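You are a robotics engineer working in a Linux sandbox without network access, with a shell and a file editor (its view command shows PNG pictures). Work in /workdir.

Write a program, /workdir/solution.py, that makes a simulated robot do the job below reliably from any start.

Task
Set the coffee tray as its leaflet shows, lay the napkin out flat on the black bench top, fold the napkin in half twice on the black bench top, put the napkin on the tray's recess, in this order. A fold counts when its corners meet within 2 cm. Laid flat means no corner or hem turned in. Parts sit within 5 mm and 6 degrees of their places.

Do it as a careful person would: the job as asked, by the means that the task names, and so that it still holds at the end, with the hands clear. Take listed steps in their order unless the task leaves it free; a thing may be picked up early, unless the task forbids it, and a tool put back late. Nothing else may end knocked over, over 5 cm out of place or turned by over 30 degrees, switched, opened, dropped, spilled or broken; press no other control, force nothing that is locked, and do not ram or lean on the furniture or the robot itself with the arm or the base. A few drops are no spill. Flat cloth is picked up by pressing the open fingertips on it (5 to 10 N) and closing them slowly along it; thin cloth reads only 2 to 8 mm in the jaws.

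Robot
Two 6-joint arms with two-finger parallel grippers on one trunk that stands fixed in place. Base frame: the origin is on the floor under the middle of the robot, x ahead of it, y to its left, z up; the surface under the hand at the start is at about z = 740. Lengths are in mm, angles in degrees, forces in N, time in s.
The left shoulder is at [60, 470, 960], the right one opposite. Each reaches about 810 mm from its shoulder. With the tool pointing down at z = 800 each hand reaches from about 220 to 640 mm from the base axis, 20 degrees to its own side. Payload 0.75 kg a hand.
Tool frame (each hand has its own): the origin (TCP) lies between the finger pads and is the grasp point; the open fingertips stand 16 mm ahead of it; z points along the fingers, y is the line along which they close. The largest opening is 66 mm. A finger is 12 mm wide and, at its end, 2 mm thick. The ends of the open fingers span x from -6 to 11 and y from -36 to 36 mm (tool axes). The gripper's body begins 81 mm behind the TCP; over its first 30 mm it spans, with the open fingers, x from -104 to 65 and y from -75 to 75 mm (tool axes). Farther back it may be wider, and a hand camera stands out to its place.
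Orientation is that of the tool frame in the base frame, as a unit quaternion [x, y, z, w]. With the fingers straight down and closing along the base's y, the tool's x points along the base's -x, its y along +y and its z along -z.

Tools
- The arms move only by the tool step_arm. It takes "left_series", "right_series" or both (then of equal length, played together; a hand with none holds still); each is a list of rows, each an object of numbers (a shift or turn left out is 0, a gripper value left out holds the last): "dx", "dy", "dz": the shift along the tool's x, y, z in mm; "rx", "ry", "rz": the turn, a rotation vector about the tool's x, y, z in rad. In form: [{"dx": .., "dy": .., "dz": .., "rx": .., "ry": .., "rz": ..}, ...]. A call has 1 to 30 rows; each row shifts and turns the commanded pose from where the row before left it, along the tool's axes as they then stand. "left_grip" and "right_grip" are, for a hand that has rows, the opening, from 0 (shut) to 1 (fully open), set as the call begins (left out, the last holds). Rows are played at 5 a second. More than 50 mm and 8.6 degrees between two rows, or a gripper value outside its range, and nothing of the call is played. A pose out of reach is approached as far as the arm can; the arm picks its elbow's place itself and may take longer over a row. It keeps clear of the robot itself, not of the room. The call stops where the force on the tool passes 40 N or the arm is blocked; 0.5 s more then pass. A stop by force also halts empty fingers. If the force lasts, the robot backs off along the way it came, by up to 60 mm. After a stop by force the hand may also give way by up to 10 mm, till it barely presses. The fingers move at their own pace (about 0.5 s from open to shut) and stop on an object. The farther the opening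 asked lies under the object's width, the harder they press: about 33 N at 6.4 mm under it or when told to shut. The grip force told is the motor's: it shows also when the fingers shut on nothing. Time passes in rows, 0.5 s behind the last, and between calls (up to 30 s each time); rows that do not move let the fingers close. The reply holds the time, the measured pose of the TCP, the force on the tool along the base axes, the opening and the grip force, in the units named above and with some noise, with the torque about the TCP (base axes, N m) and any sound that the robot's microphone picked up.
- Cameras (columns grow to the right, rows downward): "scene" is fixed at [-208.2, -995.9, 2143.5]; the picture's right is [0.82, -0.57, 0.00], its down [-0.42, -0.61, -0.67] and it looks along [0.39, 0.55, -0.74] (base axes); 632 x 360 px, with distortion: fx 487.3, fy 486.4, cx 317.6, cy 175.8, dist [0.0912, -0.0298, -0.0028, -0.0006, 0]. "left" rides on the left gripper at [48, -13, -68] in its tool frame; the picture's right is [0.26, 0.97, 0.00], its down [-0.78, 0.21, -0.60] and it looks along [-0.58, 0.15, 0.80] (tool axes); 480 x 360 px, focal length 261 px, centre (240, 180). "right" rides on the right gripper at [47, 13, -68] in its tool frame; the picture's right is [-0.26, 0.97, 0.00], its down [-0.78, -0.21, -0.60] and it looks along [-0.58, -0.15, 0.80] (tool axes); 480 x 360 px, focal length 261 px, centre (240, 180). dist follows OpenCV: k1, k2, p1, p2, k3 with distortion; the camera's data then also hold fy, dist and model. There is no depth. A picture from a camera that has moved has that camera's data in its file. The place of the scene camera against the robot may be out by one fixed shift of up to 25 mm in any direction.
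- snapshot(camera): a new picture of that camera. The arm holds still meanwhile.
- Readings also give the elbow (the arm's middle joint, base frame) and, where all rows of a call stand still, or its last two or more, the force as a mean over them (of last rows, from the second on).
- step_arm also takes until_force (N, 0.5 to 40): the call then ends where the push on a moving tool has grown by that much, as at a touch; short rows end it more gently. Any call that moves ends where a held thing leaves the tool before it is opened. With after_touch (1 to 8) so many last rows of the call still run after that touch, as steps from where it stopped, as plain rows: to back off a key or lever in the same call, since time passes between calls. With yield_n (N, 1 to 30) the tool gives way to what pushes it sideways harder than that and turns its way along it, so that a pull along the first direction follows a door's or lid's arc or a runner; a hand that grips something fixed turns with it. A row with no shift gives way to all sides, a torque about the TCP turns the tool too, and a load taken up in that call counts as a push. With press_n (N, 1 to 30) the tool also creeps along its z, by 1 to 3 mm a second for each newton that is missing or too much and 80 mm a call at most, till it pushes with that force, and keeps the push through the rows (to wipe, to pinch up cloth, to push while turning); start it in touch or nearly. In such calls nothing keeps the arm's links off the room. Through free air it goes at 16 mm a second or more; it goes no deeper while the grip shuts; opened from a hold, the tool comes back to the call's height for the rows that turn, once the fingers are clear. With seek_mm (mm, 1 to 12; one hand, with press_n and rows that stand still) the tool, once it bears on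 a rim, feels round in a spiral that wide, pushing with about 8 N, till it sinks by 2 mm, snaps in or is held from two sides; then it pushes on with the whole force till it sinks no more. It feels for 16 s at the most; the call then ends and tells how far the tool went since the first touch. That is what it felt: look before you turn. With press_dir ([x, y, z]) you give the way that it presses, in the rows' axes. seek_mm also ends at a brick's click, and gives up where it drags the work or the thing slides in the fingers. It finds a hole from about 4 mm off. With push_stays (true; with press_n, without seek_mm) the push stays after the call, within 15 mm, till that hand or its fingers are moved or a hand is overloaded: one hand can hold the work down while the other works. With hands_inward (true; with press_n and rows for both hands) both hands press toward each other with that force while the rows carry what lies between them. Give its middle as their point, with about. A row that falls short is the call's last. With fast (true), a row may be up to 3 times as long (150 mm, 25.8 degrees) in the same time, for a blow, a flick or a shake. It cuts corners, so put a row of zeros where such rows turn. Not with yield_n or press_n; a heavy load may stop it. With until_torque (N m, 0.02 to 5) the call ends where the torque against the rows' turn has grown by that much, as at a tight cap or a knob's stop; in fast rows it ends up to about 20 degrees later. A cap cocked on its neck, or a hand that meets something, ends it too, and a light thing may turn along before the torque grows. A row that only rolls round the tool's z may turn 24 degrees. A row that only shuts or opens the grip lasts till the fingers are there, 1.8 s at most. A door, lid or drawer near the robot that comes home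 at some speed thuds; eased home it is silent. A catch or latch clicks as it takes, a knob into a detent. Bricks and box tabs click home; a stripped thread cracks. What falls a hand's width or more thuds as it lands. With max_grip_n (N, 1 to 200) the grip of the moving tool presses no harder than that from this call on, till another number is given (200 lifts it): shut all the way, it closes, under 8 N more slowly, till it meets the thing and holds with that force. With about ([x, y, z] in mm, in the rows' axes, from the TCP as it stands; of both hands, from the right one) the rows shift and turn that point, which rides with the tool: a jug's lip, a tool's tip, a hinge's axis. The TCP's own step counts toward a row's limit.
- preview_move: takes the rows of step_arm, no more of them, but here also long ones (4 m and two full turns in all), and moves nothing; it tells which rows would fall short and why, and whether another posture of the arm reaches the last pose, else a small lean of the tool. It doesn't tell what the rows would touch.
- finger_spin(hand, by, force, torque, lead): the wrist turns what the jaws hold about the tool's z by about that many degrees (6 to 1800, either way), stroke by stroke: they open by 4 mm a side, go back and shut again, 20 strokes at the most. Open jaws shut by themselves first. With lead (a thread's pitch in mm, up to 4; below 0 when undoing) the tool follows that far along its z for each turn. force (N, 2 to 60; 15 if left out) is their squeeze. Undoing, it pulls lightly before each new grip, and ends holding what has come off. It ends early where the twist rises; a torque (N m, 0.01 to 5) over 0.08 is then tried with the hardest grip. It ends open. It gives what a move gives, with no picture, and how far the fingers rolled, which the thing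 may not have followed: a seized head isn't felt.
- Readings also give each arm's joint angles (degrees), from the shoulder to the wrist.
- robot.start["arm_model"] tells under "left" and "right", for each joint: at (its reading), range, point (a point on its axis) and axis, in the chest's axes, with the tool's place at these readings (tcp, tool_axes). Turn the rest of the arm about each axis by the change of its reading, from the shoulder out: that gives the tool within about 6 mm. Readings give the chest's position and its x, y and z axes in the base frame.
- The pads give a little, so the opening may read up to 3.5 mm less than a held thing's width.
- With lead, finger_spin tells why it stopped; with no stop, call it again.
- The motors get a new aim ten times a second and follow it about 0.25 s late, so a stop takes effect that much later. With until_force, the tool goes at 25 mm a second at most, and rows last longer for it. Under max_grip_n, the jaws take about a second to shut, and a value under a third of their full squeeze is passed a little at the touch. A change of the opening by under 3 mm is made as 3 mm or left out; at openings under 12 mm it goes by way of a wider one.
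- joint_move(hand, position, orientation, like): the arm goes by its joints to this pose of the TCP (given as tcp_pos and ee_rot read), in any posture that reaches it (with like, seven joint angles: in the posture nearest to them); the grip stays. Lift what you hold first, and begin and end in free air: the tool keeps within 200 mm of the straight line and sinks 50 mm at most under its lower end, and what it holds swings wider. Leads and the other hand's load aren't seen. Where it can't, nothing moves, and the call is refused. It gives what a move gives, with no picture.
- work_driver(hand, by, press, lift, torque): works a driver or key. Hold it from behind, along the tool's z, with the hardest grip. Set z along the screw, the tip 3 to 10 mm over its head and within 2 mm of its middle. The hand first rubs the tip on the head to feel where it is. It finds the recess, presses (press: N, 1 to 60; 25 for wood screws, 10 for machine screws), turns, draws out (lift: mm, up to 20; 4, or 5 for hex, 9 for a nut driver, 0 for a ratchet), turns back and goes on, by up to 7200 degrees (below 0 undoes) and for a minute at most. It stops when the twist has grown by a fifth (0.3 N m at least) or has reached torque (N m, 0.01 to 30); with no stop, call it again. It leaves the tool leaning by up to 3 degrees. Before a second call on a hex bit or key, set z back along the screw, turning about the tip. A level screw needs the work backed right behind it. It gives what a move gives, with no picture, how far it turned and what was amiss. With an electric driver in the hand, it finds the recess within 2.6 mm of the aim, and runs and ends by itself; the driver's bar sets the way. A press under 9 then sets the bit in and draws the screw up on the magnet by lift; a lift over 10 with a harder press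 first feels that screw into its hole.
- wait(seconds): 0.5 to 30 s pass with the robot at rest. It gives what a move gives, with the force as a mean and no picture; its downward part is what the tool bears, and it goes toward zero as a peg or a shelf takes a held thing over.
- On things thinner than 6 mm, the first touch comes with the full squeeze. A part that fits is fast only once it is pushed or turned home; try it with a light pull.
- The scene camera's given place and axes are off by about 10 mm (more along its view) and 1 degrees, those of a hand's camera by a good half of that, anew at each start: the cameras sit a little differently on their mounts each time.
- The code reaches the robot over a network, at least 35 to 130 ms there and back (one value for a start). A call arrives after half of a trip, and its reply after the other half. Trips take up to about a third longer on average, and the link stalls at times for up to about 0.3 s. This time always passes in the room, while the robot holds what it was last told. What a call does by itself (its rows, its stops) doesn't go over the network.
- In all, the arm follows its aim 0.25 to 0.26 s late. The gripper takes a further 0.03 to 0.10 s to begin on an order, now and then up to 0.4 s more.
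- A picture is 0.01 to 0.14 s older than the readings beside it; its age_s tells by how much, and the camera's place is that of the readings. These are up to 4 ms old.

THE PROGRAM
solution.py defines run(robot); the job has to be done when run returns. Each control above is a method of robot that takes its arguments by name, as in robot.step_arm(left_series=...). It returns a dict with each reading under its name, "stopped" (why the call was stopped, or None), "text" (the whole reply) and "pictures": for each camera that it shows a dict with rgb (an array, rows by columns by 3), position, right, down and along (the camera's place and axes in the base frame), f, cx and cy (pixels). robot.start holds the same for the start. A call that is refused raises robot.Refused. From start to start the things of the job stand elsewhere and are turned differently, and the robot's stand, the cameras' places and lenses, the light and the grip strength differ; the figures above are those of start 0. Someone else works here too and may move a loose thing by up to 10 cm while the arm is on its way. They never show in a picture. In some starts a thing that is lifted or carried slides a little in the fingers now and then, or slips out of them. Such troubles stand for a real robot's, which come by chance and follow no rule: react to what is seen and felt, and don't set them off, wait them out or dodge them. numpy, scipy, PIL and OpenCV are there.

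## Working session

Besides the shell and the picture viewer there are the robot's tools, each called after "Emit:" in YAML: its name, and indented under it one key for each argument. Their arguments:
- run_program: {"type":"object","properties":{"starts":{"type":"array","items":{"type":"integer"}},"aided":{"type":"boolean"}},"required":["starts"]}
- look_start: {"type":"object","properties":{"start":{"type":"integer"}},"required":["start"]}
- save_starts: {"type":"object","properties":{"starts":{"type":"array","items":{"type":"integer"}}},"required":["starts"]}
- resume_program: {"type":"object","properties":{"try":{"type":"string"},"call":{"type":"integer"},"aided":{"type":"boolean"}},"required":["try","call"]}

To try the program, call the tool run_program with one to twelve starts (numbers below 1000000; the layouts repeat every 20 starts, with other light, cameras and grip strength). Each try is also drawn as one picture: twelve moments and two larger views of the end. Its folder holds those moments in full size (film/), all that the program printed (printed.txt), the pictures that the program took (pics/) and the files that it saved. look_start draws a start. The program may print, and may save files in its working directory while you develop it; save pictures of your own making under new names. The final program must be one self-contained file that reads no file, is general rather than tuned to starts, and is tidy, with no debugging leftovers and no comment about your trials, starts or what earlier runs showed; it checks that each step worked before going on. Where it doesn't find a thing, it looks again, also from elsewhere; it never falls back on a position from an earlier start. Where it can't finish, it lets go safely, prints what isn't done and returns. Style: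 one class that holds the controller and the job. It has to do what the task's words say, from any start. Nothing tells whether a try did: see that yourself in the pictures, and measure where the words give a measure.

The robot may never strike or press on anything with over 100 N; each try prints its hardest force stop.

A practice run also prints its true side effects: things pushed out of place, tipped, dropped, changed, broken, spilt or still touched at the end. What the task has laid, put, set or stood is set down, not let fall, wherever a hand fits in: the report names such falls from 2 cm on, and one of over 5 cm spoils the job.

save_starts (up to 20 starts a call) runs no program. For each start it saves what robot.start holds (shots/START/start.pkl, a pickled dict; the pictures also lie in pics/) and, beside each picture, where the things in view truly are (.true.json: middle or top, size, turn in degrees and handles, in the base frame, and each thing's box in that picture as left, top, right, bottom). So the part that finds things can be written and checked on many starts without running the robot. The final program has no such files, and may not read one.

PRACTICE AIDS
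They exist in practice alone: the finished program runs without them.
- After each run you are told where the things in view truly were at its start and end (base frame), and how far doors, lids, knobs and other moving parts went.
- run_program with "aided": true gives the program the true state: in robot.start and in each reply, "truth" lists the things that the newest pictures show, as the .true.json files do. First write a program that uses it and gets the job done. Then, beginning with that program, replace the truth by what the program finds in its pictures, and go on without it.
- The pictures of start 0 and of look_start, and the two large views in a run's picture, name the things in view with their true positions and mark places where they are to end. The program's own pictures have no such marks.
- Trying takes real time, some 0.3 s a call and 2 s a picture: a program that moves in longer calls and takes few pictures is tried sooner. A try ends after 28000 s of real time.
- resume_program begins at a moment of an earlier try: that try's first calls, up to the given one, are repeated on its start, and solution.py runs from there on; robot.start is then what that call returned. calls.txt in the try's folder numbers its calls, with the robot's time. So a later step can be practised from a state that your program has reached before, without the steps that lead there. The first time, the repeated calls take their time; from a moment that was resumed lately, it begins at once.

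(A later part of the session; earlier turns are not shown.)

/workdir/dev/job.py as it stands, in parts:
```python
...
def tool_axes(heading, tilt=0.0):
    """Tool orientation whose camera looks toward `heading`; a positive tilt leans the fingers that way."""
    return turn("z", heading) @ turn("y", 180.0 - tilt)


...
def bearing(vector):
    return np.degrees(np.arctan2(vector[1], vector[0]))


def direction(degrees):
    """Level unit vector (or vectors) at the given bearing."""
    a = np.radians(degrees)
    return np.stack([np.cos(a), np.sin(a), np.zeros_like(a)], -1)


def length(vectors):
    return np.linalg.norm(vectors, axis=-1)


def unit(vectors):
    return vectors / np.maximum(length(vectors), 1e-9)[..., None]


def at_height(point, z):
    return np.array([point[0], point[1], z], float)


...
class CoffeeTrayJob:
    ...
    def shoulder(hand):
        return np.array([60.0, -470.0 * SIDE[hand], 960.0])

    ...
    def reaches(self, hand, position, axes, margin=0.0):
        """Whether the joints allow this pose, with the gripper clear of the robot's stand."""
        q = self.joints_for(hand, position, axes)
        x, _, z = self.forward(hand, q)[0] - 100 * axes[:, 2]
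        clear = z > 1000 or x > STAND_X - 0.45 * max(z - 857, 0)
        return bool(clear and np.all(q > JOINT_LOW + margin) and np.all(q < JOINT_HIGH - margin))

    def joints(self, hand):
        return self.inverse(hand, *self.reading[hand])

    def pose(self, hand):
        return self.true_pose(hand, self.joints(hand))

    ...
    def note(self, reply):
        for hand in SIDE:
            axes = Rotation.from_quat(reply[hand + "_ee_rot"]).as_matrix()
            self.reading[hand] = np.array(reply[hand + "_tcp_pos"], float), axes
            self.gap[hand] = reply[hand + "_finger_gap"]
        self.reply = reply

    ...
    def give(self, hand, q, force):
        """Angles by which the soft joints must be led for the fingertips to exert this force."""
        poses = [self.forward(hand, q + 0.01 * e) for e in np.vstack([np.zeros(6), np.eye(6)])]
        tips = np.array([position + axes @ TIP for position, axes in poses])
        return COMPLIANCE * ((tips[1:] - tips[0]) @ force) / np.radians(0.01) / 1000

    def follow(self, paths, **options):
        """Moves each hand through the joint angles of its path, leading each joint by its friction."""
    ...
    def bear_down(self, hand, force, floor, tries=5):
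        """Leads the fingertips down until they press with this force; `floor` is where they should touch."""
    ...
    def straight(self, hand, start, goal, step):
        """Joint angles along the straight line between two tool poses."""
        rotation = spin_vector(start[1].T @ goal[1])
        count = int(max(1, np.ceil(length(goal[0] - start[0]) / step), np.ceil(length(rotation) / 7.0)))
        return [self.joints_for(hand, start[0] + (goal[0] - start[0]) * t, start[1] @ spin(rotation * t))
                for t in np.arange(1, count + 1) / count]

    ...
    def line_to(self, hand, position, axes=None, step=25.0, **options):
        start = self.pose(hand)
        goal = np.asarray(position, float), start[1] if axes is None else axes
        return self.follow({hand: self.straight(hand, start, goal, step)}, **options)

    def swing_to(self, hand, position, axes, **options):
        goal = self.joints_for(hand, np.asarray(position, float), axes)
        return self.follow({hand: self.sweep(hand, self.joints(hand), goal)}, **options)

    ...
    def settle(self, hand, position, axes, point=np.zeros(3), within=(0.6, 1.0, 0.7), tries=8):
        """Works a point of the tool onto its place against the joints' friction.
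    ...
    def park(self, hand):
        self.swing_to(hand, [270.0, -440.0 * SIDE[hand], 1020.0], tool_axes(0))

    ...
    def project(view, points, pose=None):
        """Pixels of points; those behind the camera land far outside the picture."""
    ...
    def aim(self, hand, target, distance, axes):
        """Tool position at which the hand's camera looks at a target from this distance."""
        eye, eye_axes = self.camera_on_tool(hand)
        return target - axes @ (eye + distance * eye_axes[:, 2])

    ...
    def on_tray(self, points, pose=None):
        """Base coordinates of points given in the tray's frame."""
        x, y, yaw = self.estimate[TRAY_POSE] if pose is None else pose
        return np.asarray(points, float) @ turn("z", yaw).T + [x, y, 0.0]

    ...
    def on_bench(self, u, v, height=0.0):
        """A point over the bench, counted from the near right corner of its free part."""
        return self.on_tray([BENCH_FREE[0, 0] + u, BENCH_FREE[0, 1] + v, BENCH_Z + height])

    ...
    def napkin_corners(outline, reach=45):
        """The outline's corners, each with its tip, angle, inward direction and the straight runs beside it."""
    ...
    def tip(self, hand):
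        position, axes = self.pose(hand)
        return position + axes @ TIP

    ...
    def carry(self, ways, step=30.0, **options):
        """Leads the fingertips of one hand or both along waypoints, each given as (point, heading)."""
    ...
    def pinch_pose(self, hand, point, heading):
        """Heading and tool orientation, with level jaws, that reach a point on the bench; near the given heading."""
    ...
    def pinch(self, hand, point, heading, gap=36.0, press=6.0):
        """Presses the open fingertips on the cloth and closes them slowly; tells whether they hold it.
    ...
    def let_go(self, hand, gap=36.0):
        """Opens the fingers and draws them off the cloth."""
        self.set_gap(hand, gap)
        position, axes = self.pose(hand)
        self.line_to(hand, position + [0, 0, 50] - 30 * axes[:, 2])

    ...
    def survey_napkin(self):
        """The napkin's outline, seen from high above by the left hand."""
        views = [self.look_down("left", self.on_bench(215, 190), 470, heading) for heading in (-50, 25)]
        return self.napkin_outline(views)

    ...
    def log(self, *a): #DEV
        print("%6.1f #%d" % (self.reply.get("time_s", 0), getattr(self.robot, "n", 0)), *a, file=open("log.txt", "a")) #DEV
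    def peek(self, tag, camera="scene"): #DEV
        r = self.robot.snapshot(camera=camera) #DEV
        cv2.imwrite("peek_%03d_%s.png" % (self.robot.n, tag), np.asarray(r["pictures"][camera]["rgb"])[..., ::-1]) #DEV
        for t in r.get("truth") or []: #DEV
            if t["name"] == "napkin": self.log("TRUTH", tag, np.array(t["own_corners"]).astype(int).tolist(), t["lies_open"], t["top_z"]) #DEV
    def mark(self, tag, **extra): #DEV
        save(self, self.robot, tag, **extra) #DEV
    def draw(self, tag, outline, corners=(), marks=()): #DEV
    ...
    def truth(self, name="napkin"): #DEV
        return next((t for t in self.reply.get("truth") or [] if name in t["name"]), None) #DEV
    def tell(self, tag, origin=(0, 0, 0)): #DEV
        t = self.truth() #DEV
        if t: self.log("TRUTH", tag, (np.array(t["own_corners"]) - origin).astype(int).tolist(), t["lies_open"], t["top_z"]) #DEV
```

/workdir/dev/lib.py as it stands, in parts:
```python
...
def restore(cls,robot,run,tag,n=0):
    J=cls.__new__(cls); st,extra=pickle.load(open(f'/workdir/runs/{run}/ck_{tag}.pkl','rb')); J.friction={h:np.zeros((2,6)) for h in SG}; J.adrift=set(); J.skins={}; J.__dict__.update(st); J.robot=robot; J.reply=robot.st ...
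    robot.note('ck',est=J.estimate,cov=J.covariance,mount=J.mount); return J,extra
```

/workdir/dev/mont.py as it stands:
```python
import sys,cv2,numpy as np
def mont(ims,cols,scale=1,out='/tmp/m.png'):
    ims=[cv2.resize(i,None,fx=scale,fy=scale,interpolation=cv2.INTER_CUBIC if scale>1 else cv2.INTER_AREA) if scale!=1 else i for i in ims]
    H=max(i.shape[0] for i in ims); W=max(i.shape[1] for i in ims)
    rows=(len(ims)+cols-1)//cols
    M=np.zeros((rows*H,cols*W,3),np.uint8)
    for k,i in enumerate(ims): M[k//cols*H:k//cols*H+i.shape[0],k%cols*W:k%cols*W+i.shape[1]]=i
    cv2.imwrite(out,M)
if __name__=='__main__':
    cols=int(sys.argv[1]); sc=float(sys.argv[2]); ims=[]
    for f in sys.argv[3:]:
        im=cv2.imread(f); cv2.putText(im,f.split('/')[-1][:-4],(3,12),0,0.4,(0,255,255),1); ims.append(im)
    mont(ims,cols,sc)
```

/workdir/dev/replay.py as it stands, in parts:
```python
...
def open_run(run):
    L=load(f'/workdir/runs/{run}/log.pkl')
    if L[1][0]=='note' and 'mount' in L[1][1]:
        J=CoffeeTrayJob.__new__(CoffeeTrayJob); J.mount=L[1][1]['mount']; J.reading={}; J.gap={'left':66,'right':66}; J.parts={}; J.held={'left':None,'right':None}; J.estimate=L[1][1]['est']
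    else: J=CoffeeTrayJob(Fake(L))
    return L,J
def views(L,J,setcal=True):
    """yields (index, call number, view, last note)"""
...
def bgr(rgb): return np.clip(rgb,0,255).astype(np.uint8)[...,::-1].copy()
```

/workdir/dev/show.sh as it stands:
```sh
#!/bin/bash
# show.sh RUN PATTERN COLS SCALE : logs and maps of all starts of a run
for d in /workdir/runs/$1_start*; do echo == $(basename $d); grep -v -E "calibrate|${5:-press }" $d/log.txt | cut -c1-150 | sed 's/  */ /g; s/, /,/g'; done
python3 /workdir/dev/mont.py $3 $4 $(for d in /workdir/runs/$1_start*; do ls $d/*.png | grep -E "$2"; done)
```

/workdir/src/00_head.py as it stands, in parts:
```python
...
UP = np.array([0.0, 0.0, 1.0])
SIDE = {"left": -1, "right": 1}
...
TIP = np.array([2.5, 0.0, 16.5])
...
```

View /tmp/m.png

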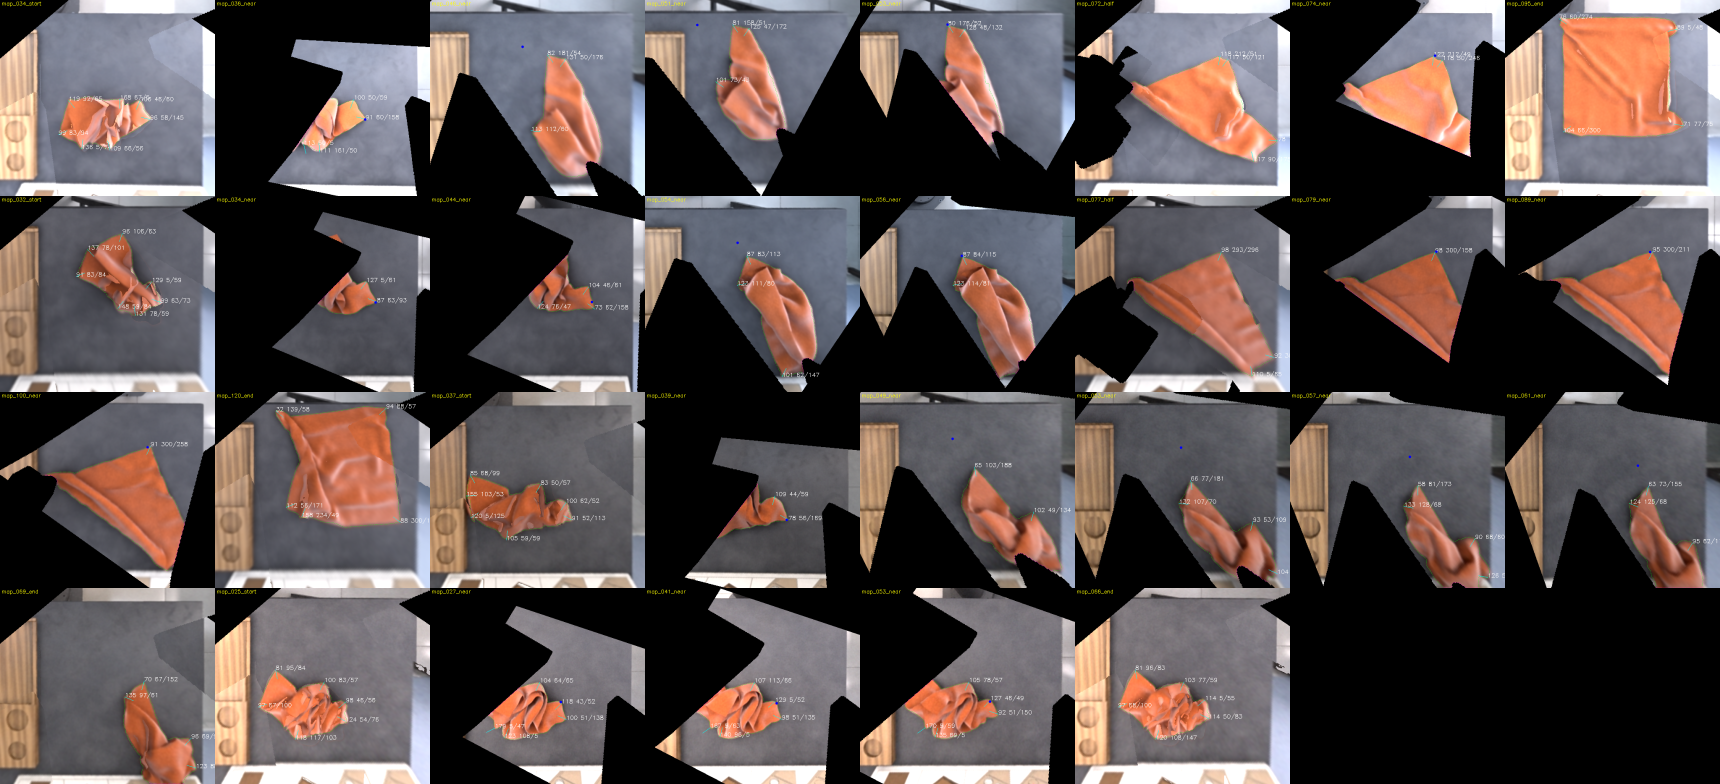

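```bash
cd /workdir; grep calibrate runs/024_start7/log.txt; cat > /tmp/a.py <<'E'
import sys; sys.path.insert(0,'/workdir/dev')
from replay import *
ims=[]
for run in ('024_start0','024_start2'):
    L,J=open_run(run); V=[v for i,n,v,note in views(L,J)]
    s=[v for v in V if v.camera=='scene'][-1]; p=J.project(s,np.array([600,220-100*(run[-1]=='2'),900.])).astype(int)
    ims.append(cv2.resize(bgr(s.raw)[max(p[1]-60,0):p[1]+60,p[0]-60:p[0]+60],None,fx=3,fy=3,interpolation=cv2.INTER_CUBIC))
    for v in V[-2:]: ims.append(cv2.resize(bgr(v.raw)[0:240,150:390],None,fx=1.5,fy=1.5,interpolation=cv2.INTER_CUBIC))
mont(ims,3)
E
python3 /tmp/a.py
```

```text
  10.0 #7 calibrate left [60. 41. 54. -1. 77.  4.] (268, 292, 5) [ 470.51 -160.44    1.04]
  13.7 #9 calibrate left [ 65.  50.  50.  -6.  42. 116.] (222, 230, 5) [ 466.81 -166.2    -0.94]
  17.4 #11 calibrate left [57. 46. 52.  2. 80.  5.] (280, 309, 6) [ 468.66 -165.52   -0.5 ]
  22.9 #14 calibrate right [40. 11. 98. -0. 71.  5.] (253, 261, 9) [ 463.41 -173.5    -1.13]
  24.6 #16 calibrate right [ 17.   8. 115.  19.  49. -59.] (208, 264, 4) [ 466.34 -174.2    -0.57]
  29.0 #18 calibrate right [ 46.  19. 104.  -9.  28. 125.] (257, 260, 4) [ 465.48 -174.33   -0.68]
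  32.9 #20 calibrate right [37. 34. 71.  4. 87.  5.] (222, 227, 2) [ 464.92 -174.67   -0.68]
```

View /tmp/m.png

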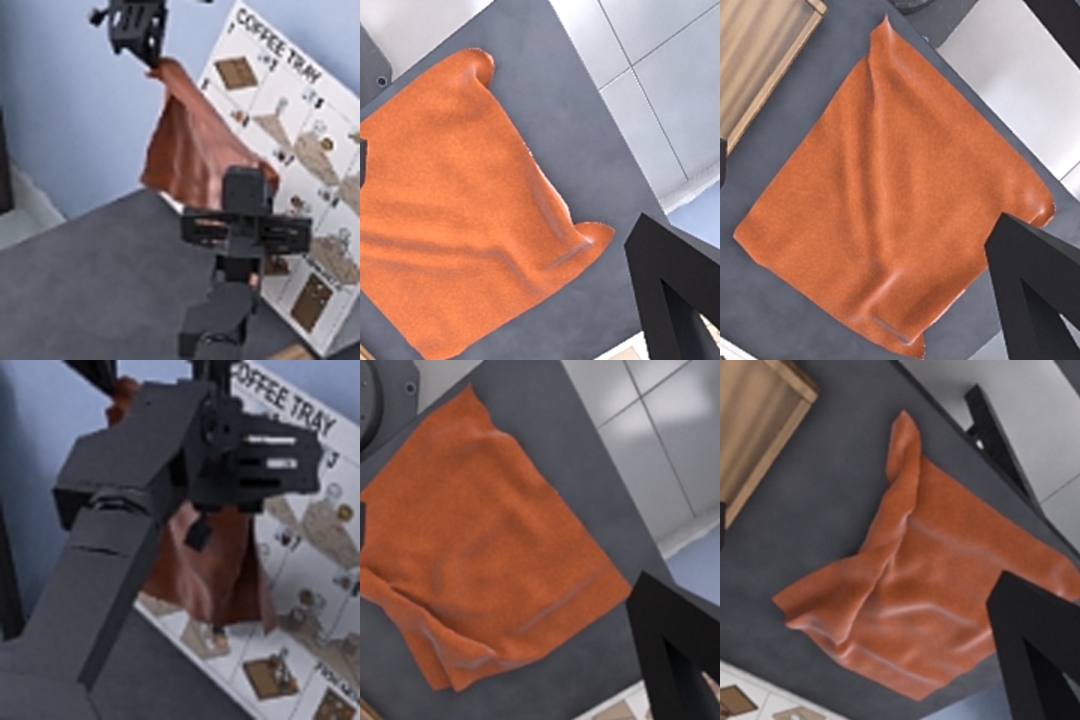

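```bash
cd /workdir; cat > exp/common.py <<'E'
class X:
    def __init__(s,J,robot): s.J=J; s.robot=robot; s.ty=round((J.estimate[35]+72)/100)*100-72
    def W(s,p):
        "truth -> calibrated world"
        return s.J.on_tray(np.array(p,float)-[460,s.ty,0])
    def C(s):
        C=s.W(s.J.truth()['own_corners']); C[:,2]=740; return C
    def look(s,tag):
        J=s.J; o=J.survey_napkin(); K=J.napkin_corners(o); J.draw(tag,o,K); J.tell(tag); J.log('area',round(o.area/290**2,3)); return o
    def stroke(s,h,a,b,force,z=2,gap=0,heading=None):
        J=s.J; hd,R=J.pinch_pose(h,(a+b)/2,bearing(b-a)+90 if heading is None else heading); J.heading[h]=hd
        J.swing_to(h,a+[0,0,60]-R@TIP,R,gap=gap); J.line_to(h,a+[0,0,z+1]-R@TIP,R)
        if force: J.bear_down(h,force,742)
        else: J.settle(h,a+[0,0,z]-R@TIP,R,TIP,within=(3,1,2),tries=4)
        q0=J.joints(h); lead=J.give(h,q0,-force*UP); path=J.straight(h,J.pose(h),(b+[0,0,z]-R@TIP,R),12)
        J.follow({h:[q+lead for q in path]}); J.log('stroke end',J.tip(h)-b,J.reply[h+'_ft_force'])
        J.line_to(h,J.pose(h)[0]+[0,0,70])
    def anchor(s,h,p,force=6):
        J=s.J; hd,R=J.pinch_pose(h,p,bearing(p-J.shoulder(h))); J.heading[h]=hd
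        J.swing_to(h,p+[0,0,60]-R@TIP,R,gap=30); J.line_to(h,p+[0,0,3]-R@TIP,R); J.bear_down(h,force,742)
    def lay(s,spacing,hr,hl,v=175):
        J=s.J; left,right=J.tip('left'),J.tip('right'); line=unit(at_height(left-right,0)); across=direction(90.)
        stroke=[J.on_bench(u,v,z) for u,z in ((355,295),(290,260),(35,4))]; H={'left':hl,'right':hr}
        mid=at_height(.5*(left+right)+[80,0,0],stroke[0][2]+30)
        ways={h:[(mid-sd*spacing/2*line,H[h])]+[(p-sd*spacing/2*across,H[h]) for p in stroke] for h,sd in SIDE.items()}
        J.carry({h:w[:2] for h,w in ways.items()}); J.tell('hang'); J.log(J.gap,length(J.tip('left')-J.tip('right'))); J.peek('hang')
        J.carry({h:w[2:] for h,w in ways.items()})
        for h in SIDE: J.bear_down(h,3.,742); J.let_go(h)
        J.park('right')
E
cat > exp/s1.py <<'E'
exec(open('/workdir/exp/common.py').read())
def run(robot):
    robot=Rec(robot); J,e=restore(CoffeeTrayJob,robot,'024_start0','flat',95); x=X(J,robot); B=J.on_bench
    J.tell('t0')
    for i in range(2): J.note(robot.wait(seconds=30)); J.tell('wait')
    x.look('wait'); C=x.C()
    # drag away from the curled side, then outward strokes with an anchor
    x.anchor('right',C[2]+[70,50,0])
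    for a,b in ((C[3]+[50,-90,0],C[3]+[0,25,0]),(C[0]+[-70,-100,0],C[0]+[15,15,0]),(C[1]+[-90,60,0],C[1]+[25,-8,0])):
        x.stroke('left',a,b,3); J.tell('stroke')
    J.let_go('right'); J.park('right'); x.look('strokes'); C=x.C()
    d=unit(C[3]-C[2]); n=np.cross(d,UP)
    J.pinch('right',C[2]+30*d+20*n,bearing(d)); J.pinch('left',C[3]-45*d+20*n,bearing(-d))
    x.lay(length(J.tip('left')-J.tip('right'))+8,90,-90); x.look('lay1'); J.mark('lay1')
E
python3 dev/build.py exp/s1.py
```

```text
(no output)
```

Emit:
resume_program:
  try: "024_start0"
  call: 95
  aided: true

```text
start 0: the program ran to its end; ended at 366 s after 62 calls; force stops 0; side effects: none; picture: runs/025_start0/film.png
truly, at the start (base frame, mm): small water glass middle [610.0, -238.0, 776.0], turned -57.0 degrees; brass candle dish middle [503.0, -238.0, 746.0], turned -80.0 degrees; mini pumpkin middle [724.0, -266.0, 763.0], turned -94.0 degrees; red sugar pot middle [415.0, -242.0, 759.0], turned -90.0 degrees; little cream jug middle [333.0, -235.0, 766.0], turned -163.0 degrees; little saucer middle [381.0, -321.0, 748.0], turned -96.0 degrees; green coffee cup middle [298.0, -318.0, 765.0], turned -84.0 degrees; wooden sugar lid middle [482.0, -319.0, 753.0], turned -84.0 degrees; night light candle middle [590.0, -313.0, 751.0], turned -112.0 degrees; napkin middle [500.0, 206.0, 757.0], its own corners [[496.0, 313.0, 742.0], [491.0, 222.0, 740.0], [450.0, 119.0, 741.0], [461.0, 116.0, 743.0]], 21% lying open; black bench top top [545.0, 33.0, 740.0], turned 90.0 degrees; tray's recess top [391.0, -72.0, 748.0], turned -90.0 degrees; oak coffee tray middle [460.0, -72.0, 749.0], turned -90.0 degrees; raffia spool middle [395.0, -435.0, 754.0], turned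 -90.0 degrees; pin frog middle [315.0, -435.0, 750.0], turned -90.0 degrees; stem tape middle [475.0, -435.0, 749.0], turned -90.0 degrees
truly, at the end (base frame, mm): small water glass middle [610.0, -238.0, 776.0], turned -57.0 degrees; mini pumpkin middle [724.0, -266.0, 763.0], turned -94.0 degrees; red sugar pot middle [415.0, -242.0, 759.0], turned -90.0 degrees; little cream jug middle [333.0, -235.0, 766.0], turned -163.0 degrees; little saucer middle [381.0, -321.0, 748.0], turned -96.0 degrees; green coffee cup middle [298.0, -318.0, 765.0], turned -84.0 degrees; wooden sugar lid middle [482.0, -319.0, 753.0], turned -84.0 degrees; night light candle middle [590.0, -313.0, 751.0], turned -112.0 degrees; napkin middle [393.0, 251.0, 743.0], its own corners [[505.0, 422.0, 749.0], [540.0, 136.0, 754.0], [296.0, 92.0, 751.0], [257.0, 350.0, 751.0]], 80% lying open; black bench top top [545.0, 33.0, 740.0], turned 90.0 degrees; tray's recess top [391.0, -72.0, 748.0], turned -90.0 degrees; pin frog middle [315.0, -435.0, 750.0], turned -90.0 degrees; raffia spool middle [395.0, -435.0, 754.0], turned -90.0 degrees; brown box right front ear middle [317.0, -592.0, 741.0], turned to -0.0 degrees (shut 90.0, open 0.0); brown box inner wall middle [430.0, -532.0, 741.0], turned to -0.0 degrees (shut 90.0, open 0.0); stem tape middle [475.0, -435.0, 749.0], turned -90.0 degrees
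truly, parts that move: brown box right front ear turns from 90 (shut) to 0 (open) degrees: -0 at the start, -0 to -0 on the way, -0 at the end; brown box inner wall turns from 90 (shut) to 0 (open) degrees: -0 at the start, -0 to -0 on the way, -0 at the end
```

```bash
cd /workdir; dev/show.sh 025 'map_' 3 0.9
```

```text
== 025_start0
 180.3 #95 TRUTH t0 [[507,376,757],[522,96,753],[255,84,747],[284,363,742]] 0.83 769.0
 210.9 #96 TRUTH wait [[507,376,757],[522,96,753],[255,84,747],[284,363,742]] 0.83 769.0
 241.6 #97 TRUTH wait [[507,376,757],[522,96,753],[255,84,747],[284,363,742]] 0.83 769.0
 247.4 #101 TRUTH wait [[507,376,757],[522,96,753],[255,84,747],[284,363,742]] 0.83 769.0
 247.4 #101 area 0.867
 266.4 #108 stroke end [-0.44 -1.35 1.49] [3.8,-1.7,-4.2]
 267.6 #109 TRUTH stroke [[506,382,757],[521,101,753],[254,88,749],[271,369,741]] 0.85 768.0
 282.9 #114 stroke end [ -5.29 -19.1 2.22] [-10.4,-3.6,8.7]
 284.1 #115 TRUTH stroke [[535,413,755],[534,146,754],[264,103,746],[313,376,741]] 0.76 763.0
 292.3 #119 STOPPED None ['row 10 (row 10: joint 2 at its end (1 is at the shoulder); short by 5.0 mm and 0.0 degrees)']
 292.3 #119 stroke end [-25.05 10.93 2.04] [-11.7,8.6,3.9]
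 293.9 #120 TRUTH stroke [[560,390,752],[556,107,754],[287,88,742],[313,367,741]] 0.85 762.0
 308.7 #128 TRUTH strokes [[560,390,751],[554,107,754],[281,88,743],[313,367,741]] 0.85 762.0
 308.7 #128 area 0.896
 322.2 #136 firm right 2.0 [1.1 0.03 4.41] [-0.9,-1.2,7.5] 83 83 12
 337.6 #143 firm left 1.7 [1.19 0.14 1.25] [0.9,-0.2,8.9] -97 -97 0
 343.5 #144 TRUTH hang [[608,411,819],[627,138,785],[602,93,1009],[594,360,1035]] 0.12 1051.0
 343.5 #144 {'left': 1.7,'right': 2.0} 216.19473164432614
 343.5 #145 TRUTH hang [[602,409,818],[620,136,784],[602,93,1009],[593,360,1035]] 0.11 1050.0
 366.0 #157 TRUTH lay1 [[505,422,749],[540,136,754],[296,92,751],[257,350,751]] 0.8 760.0
 366.0 #157 area 0.839
 366.0 #157 CHECKPOINT lay1 call 157
```

View /tmp/m.png

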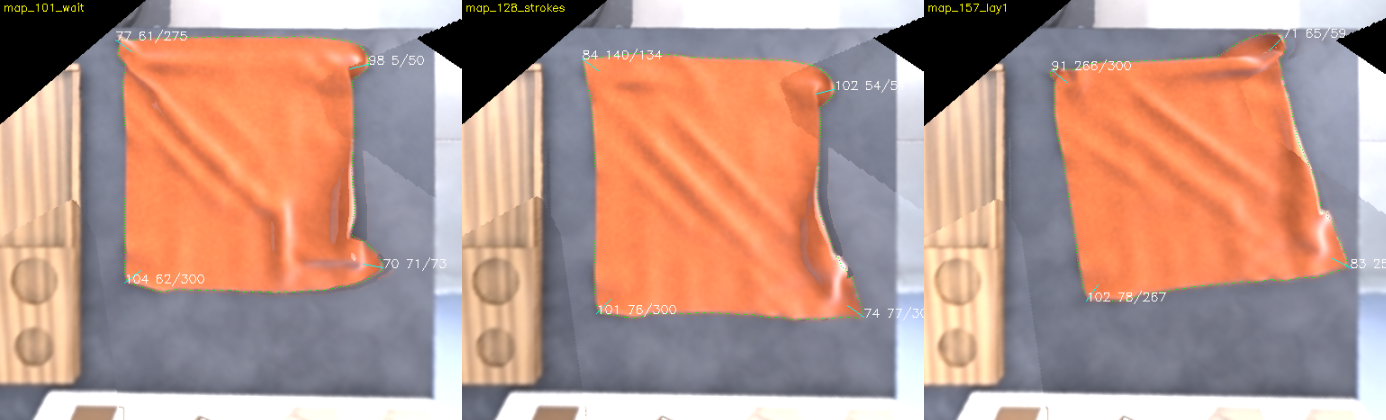

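```bash
cd /workdir; cat > exp/s2.py <<'E'
exec(open('/workdir/exp/common.py').read())
def run(robot):
    robot=Rec(robot); J,e=restore(CoffeeTrayJob,robot,'024_start0','flat',95); x=X(J,robot); B=J.on_bench
    C=x.C()
    for p,hd,tilt,d in ((C[0]+[-40,-25,10],-90,25,150),(C[0]+[-130,-25,10],-80,30,150),(C[3]+[0,0,10],-90,20,150),(C[0]+[-40,-25,10],0,5,150),(C[2]+[10,10,10],-60,15,140),(C[1]+[-10,10,10],-50,20,150)):
        R=tool_axes(hd,tilt); pos=J.aim('left',p,d,R)
        if J.reaches('left',pos,R): J.swing_to('left',pos,R,gap=66); J.peek('c','left')
E
python3 dev/build.py exp/s2.py
```

```text
(no output)
```

Emit:
resume_program:
  try: "024_start0"
  call: 95
  aided: true

```text
start 0: the program ran to its end; ended at 194 s after 10 calls; force stops 0; side effects: none; picture: runs/026_start0/film.png
truly, at the start (base frame, mm): small water glass middle [610.0, -238.0, 776.0], turned -57.0 degrees; brass candle dish middle [503.0, -238.0, 746.0], turned -80.0 degrees; mini pumpkin middle [724.0, -266.0, 763.0], turned -94.0 degrees; red sugar pot middle [415.0, -242.0, 759.0], turned -90.0 degrees; little cream jug middle [333.0, -235.0, 766.0], turned -163.0 degrees; little saucer middle [381.0, -321.0, 748.0], turned -96.0 degrees; green coffee cup middle [298.0, -318.0, 765.0], turned -84.0 degrees; wooden sugar lid middle [482.0, -319.0, 753.0], turned -84.0 degrees; night light candle middle [590.0, -313.0, 751.0], turned -112.0 degrees; napkin middle [500.0, 206.0, 757.0], its own corners [[496.0, 313.0, 742.0], [491.0, 222.0, 740.0], [450.0, 119.0, 741.0], [461.0, 116.0, 743.0]], 21% lying open; black bench top top [545.0, 33.0, 740.0], turned 90.0 degrees; tray's recess top [391.0, -72.0, 748.0], turned -90.0 degrees; oak coffee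 tray middle [460.0, -72.0, 749.0], turned -90.0 degrees; raffia spool middle [395.0, -435.0, 754.0], turned -90.0 degrees; pin frog middle [315.0, -435.0, 750.0], turned -90.0 degrees; stem tape middle [475.0, -435.0, 749.0], turned -90.0 degrees
truly, at the end (base frame, mm): small water glass middle [610.0, -238.0, 776.0], turned -57.0 degrees; mini pumpkin middle [724.0, -266.0, 763.0], turned -94.0 degrees; red sugar pot middle [415.0, -242.0, 759.0], turned -90.0 degrees; little cream jug middle [333.0, -235.0, 766.0], turned -163.0 degrees; little saucer middle [381.0, -321.0, 748.0], turned -96.0 degrees; green coffee cup middle [298.0, -318.0, 765.0], turned -84.0 degrees; wooden sugar lid middle [482.0, -319.0, 753.0], turned -84.0 degrees; night light candle middle [590.0, -313.0, 751.0], turned -112.0 degrees; napkin middle [395.0, 230.0, 744.0], its own corners [[507.0, 376.0, 757.0], [522.0, 96.0, 753.0], [255.0, 84.0, 747.0], [284.0, 363.0, 742.0]], 83% lying open; black bench top top [545.0, 33.0, 740.0], turned 90.0 degrees; tray's recess top [391.0, -72.0, 748.0], turned -90.0 degrees; oak coffee tray middle [460.0, -72.0, 749.0], turned -90.0 degrees; pin frog middle [315.0, -435.0, 750.0], turned -90.0 degrees; tray leaflet middle [748.0, 220.0, 873.0], turned -91.0 degrees; raffia spool middle [395.0, -435.0, 754.0], turned -90.0 degrees; brown box right front ear middle [317.0, -592.0, 741.0], turned to -0.0 degrees (shut 90.0, open 0.0)
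truly, parts that move: brown box right front ear turns from 90 (shut) to 0 (open) degrees: -0 at the start, -0 to -0 on the way, -0 at the end; brown box inner wall turns from 90 (shut) to 0 (open) degrees: -0 at the start, -0 to -0 on the way, -0 at the end
```

```bash
cd /workdir; python3 dev/mont.py 3 1 runs/026_start0/peek*
```

```text
(no output)
```

View /tmp/m.png

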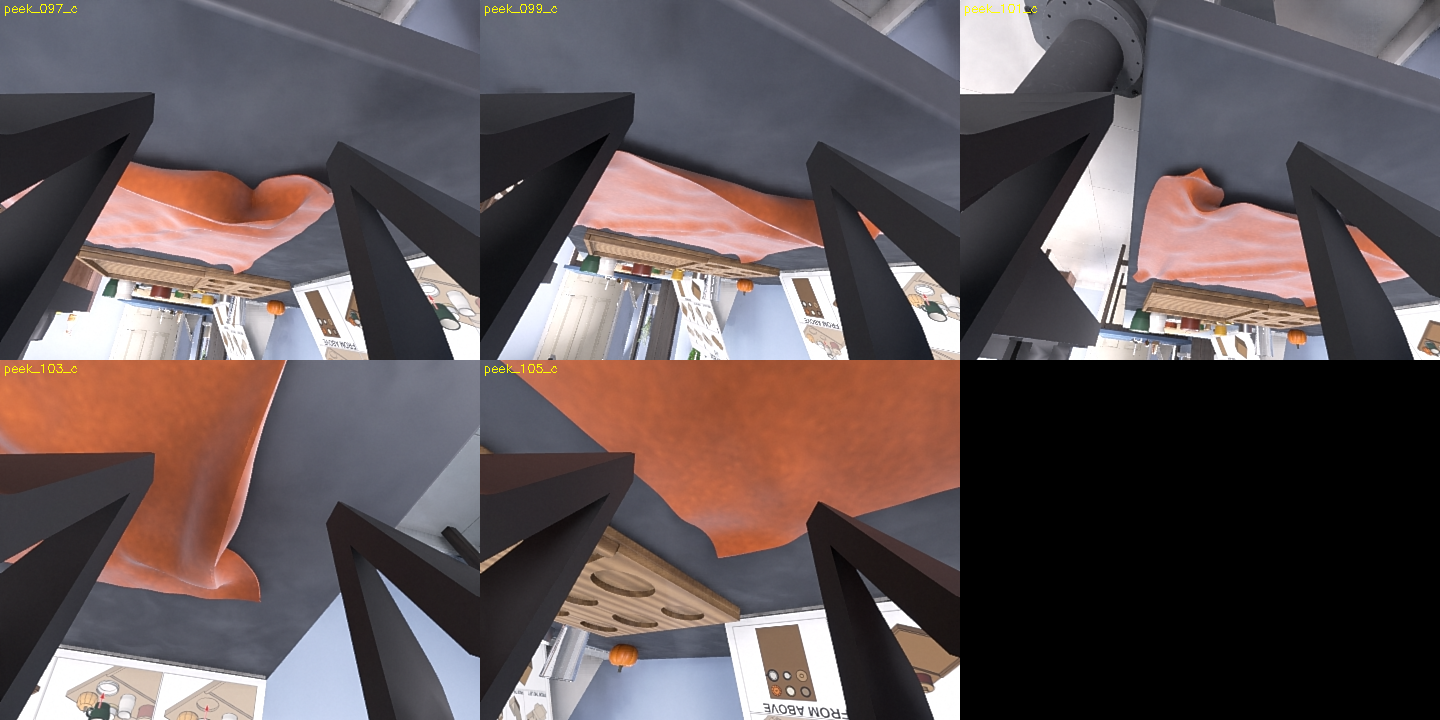

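```bash
cd /workdir; wc -l src/*.py exp/*.py dev/*.py
```

```text
    49 src/00_head.py
    83 src/05_helpers.py
   222 src/10_arm.py
   100 src/20_camera.py
   199 src/30_tray.py
    41 src/40_room.py
    87 src/50_napkin.py
    86 src/60_cloth.py
   123 src/65_spread.py
    24 src/80_dev.py
    23 exp/cloth1.py
    17 exp/cloth2.py
    14 exp/cloth3.py
    14 exp/cloth4.py
    11 exp/cloth5.py
    17 exp/cloth6.py
     8 exp/cloth7.py
    29 exp/common.py
    11 exp/flat0.py
    21 exp/hang.py
    14 exp/s1.py
     7 exp/s2.py
    13 exp/shape.py
    31 dev/build.py
    12 dev/cal1.py
    48 dev/cal2.py
    17 dev/corn.py
    16 dev/fing1.py
    32 dev/fing2.py
    25 dev/fric.py
    19 dev/fric2.py
  1014 dev/job.py
   103 dev/lib.py
    13 dev/mont.py
    29 dev/replay.py
    29 dev/stiff.py
    29 dev/tray1.py
    87 dev/tray2.py
  2717 total
```

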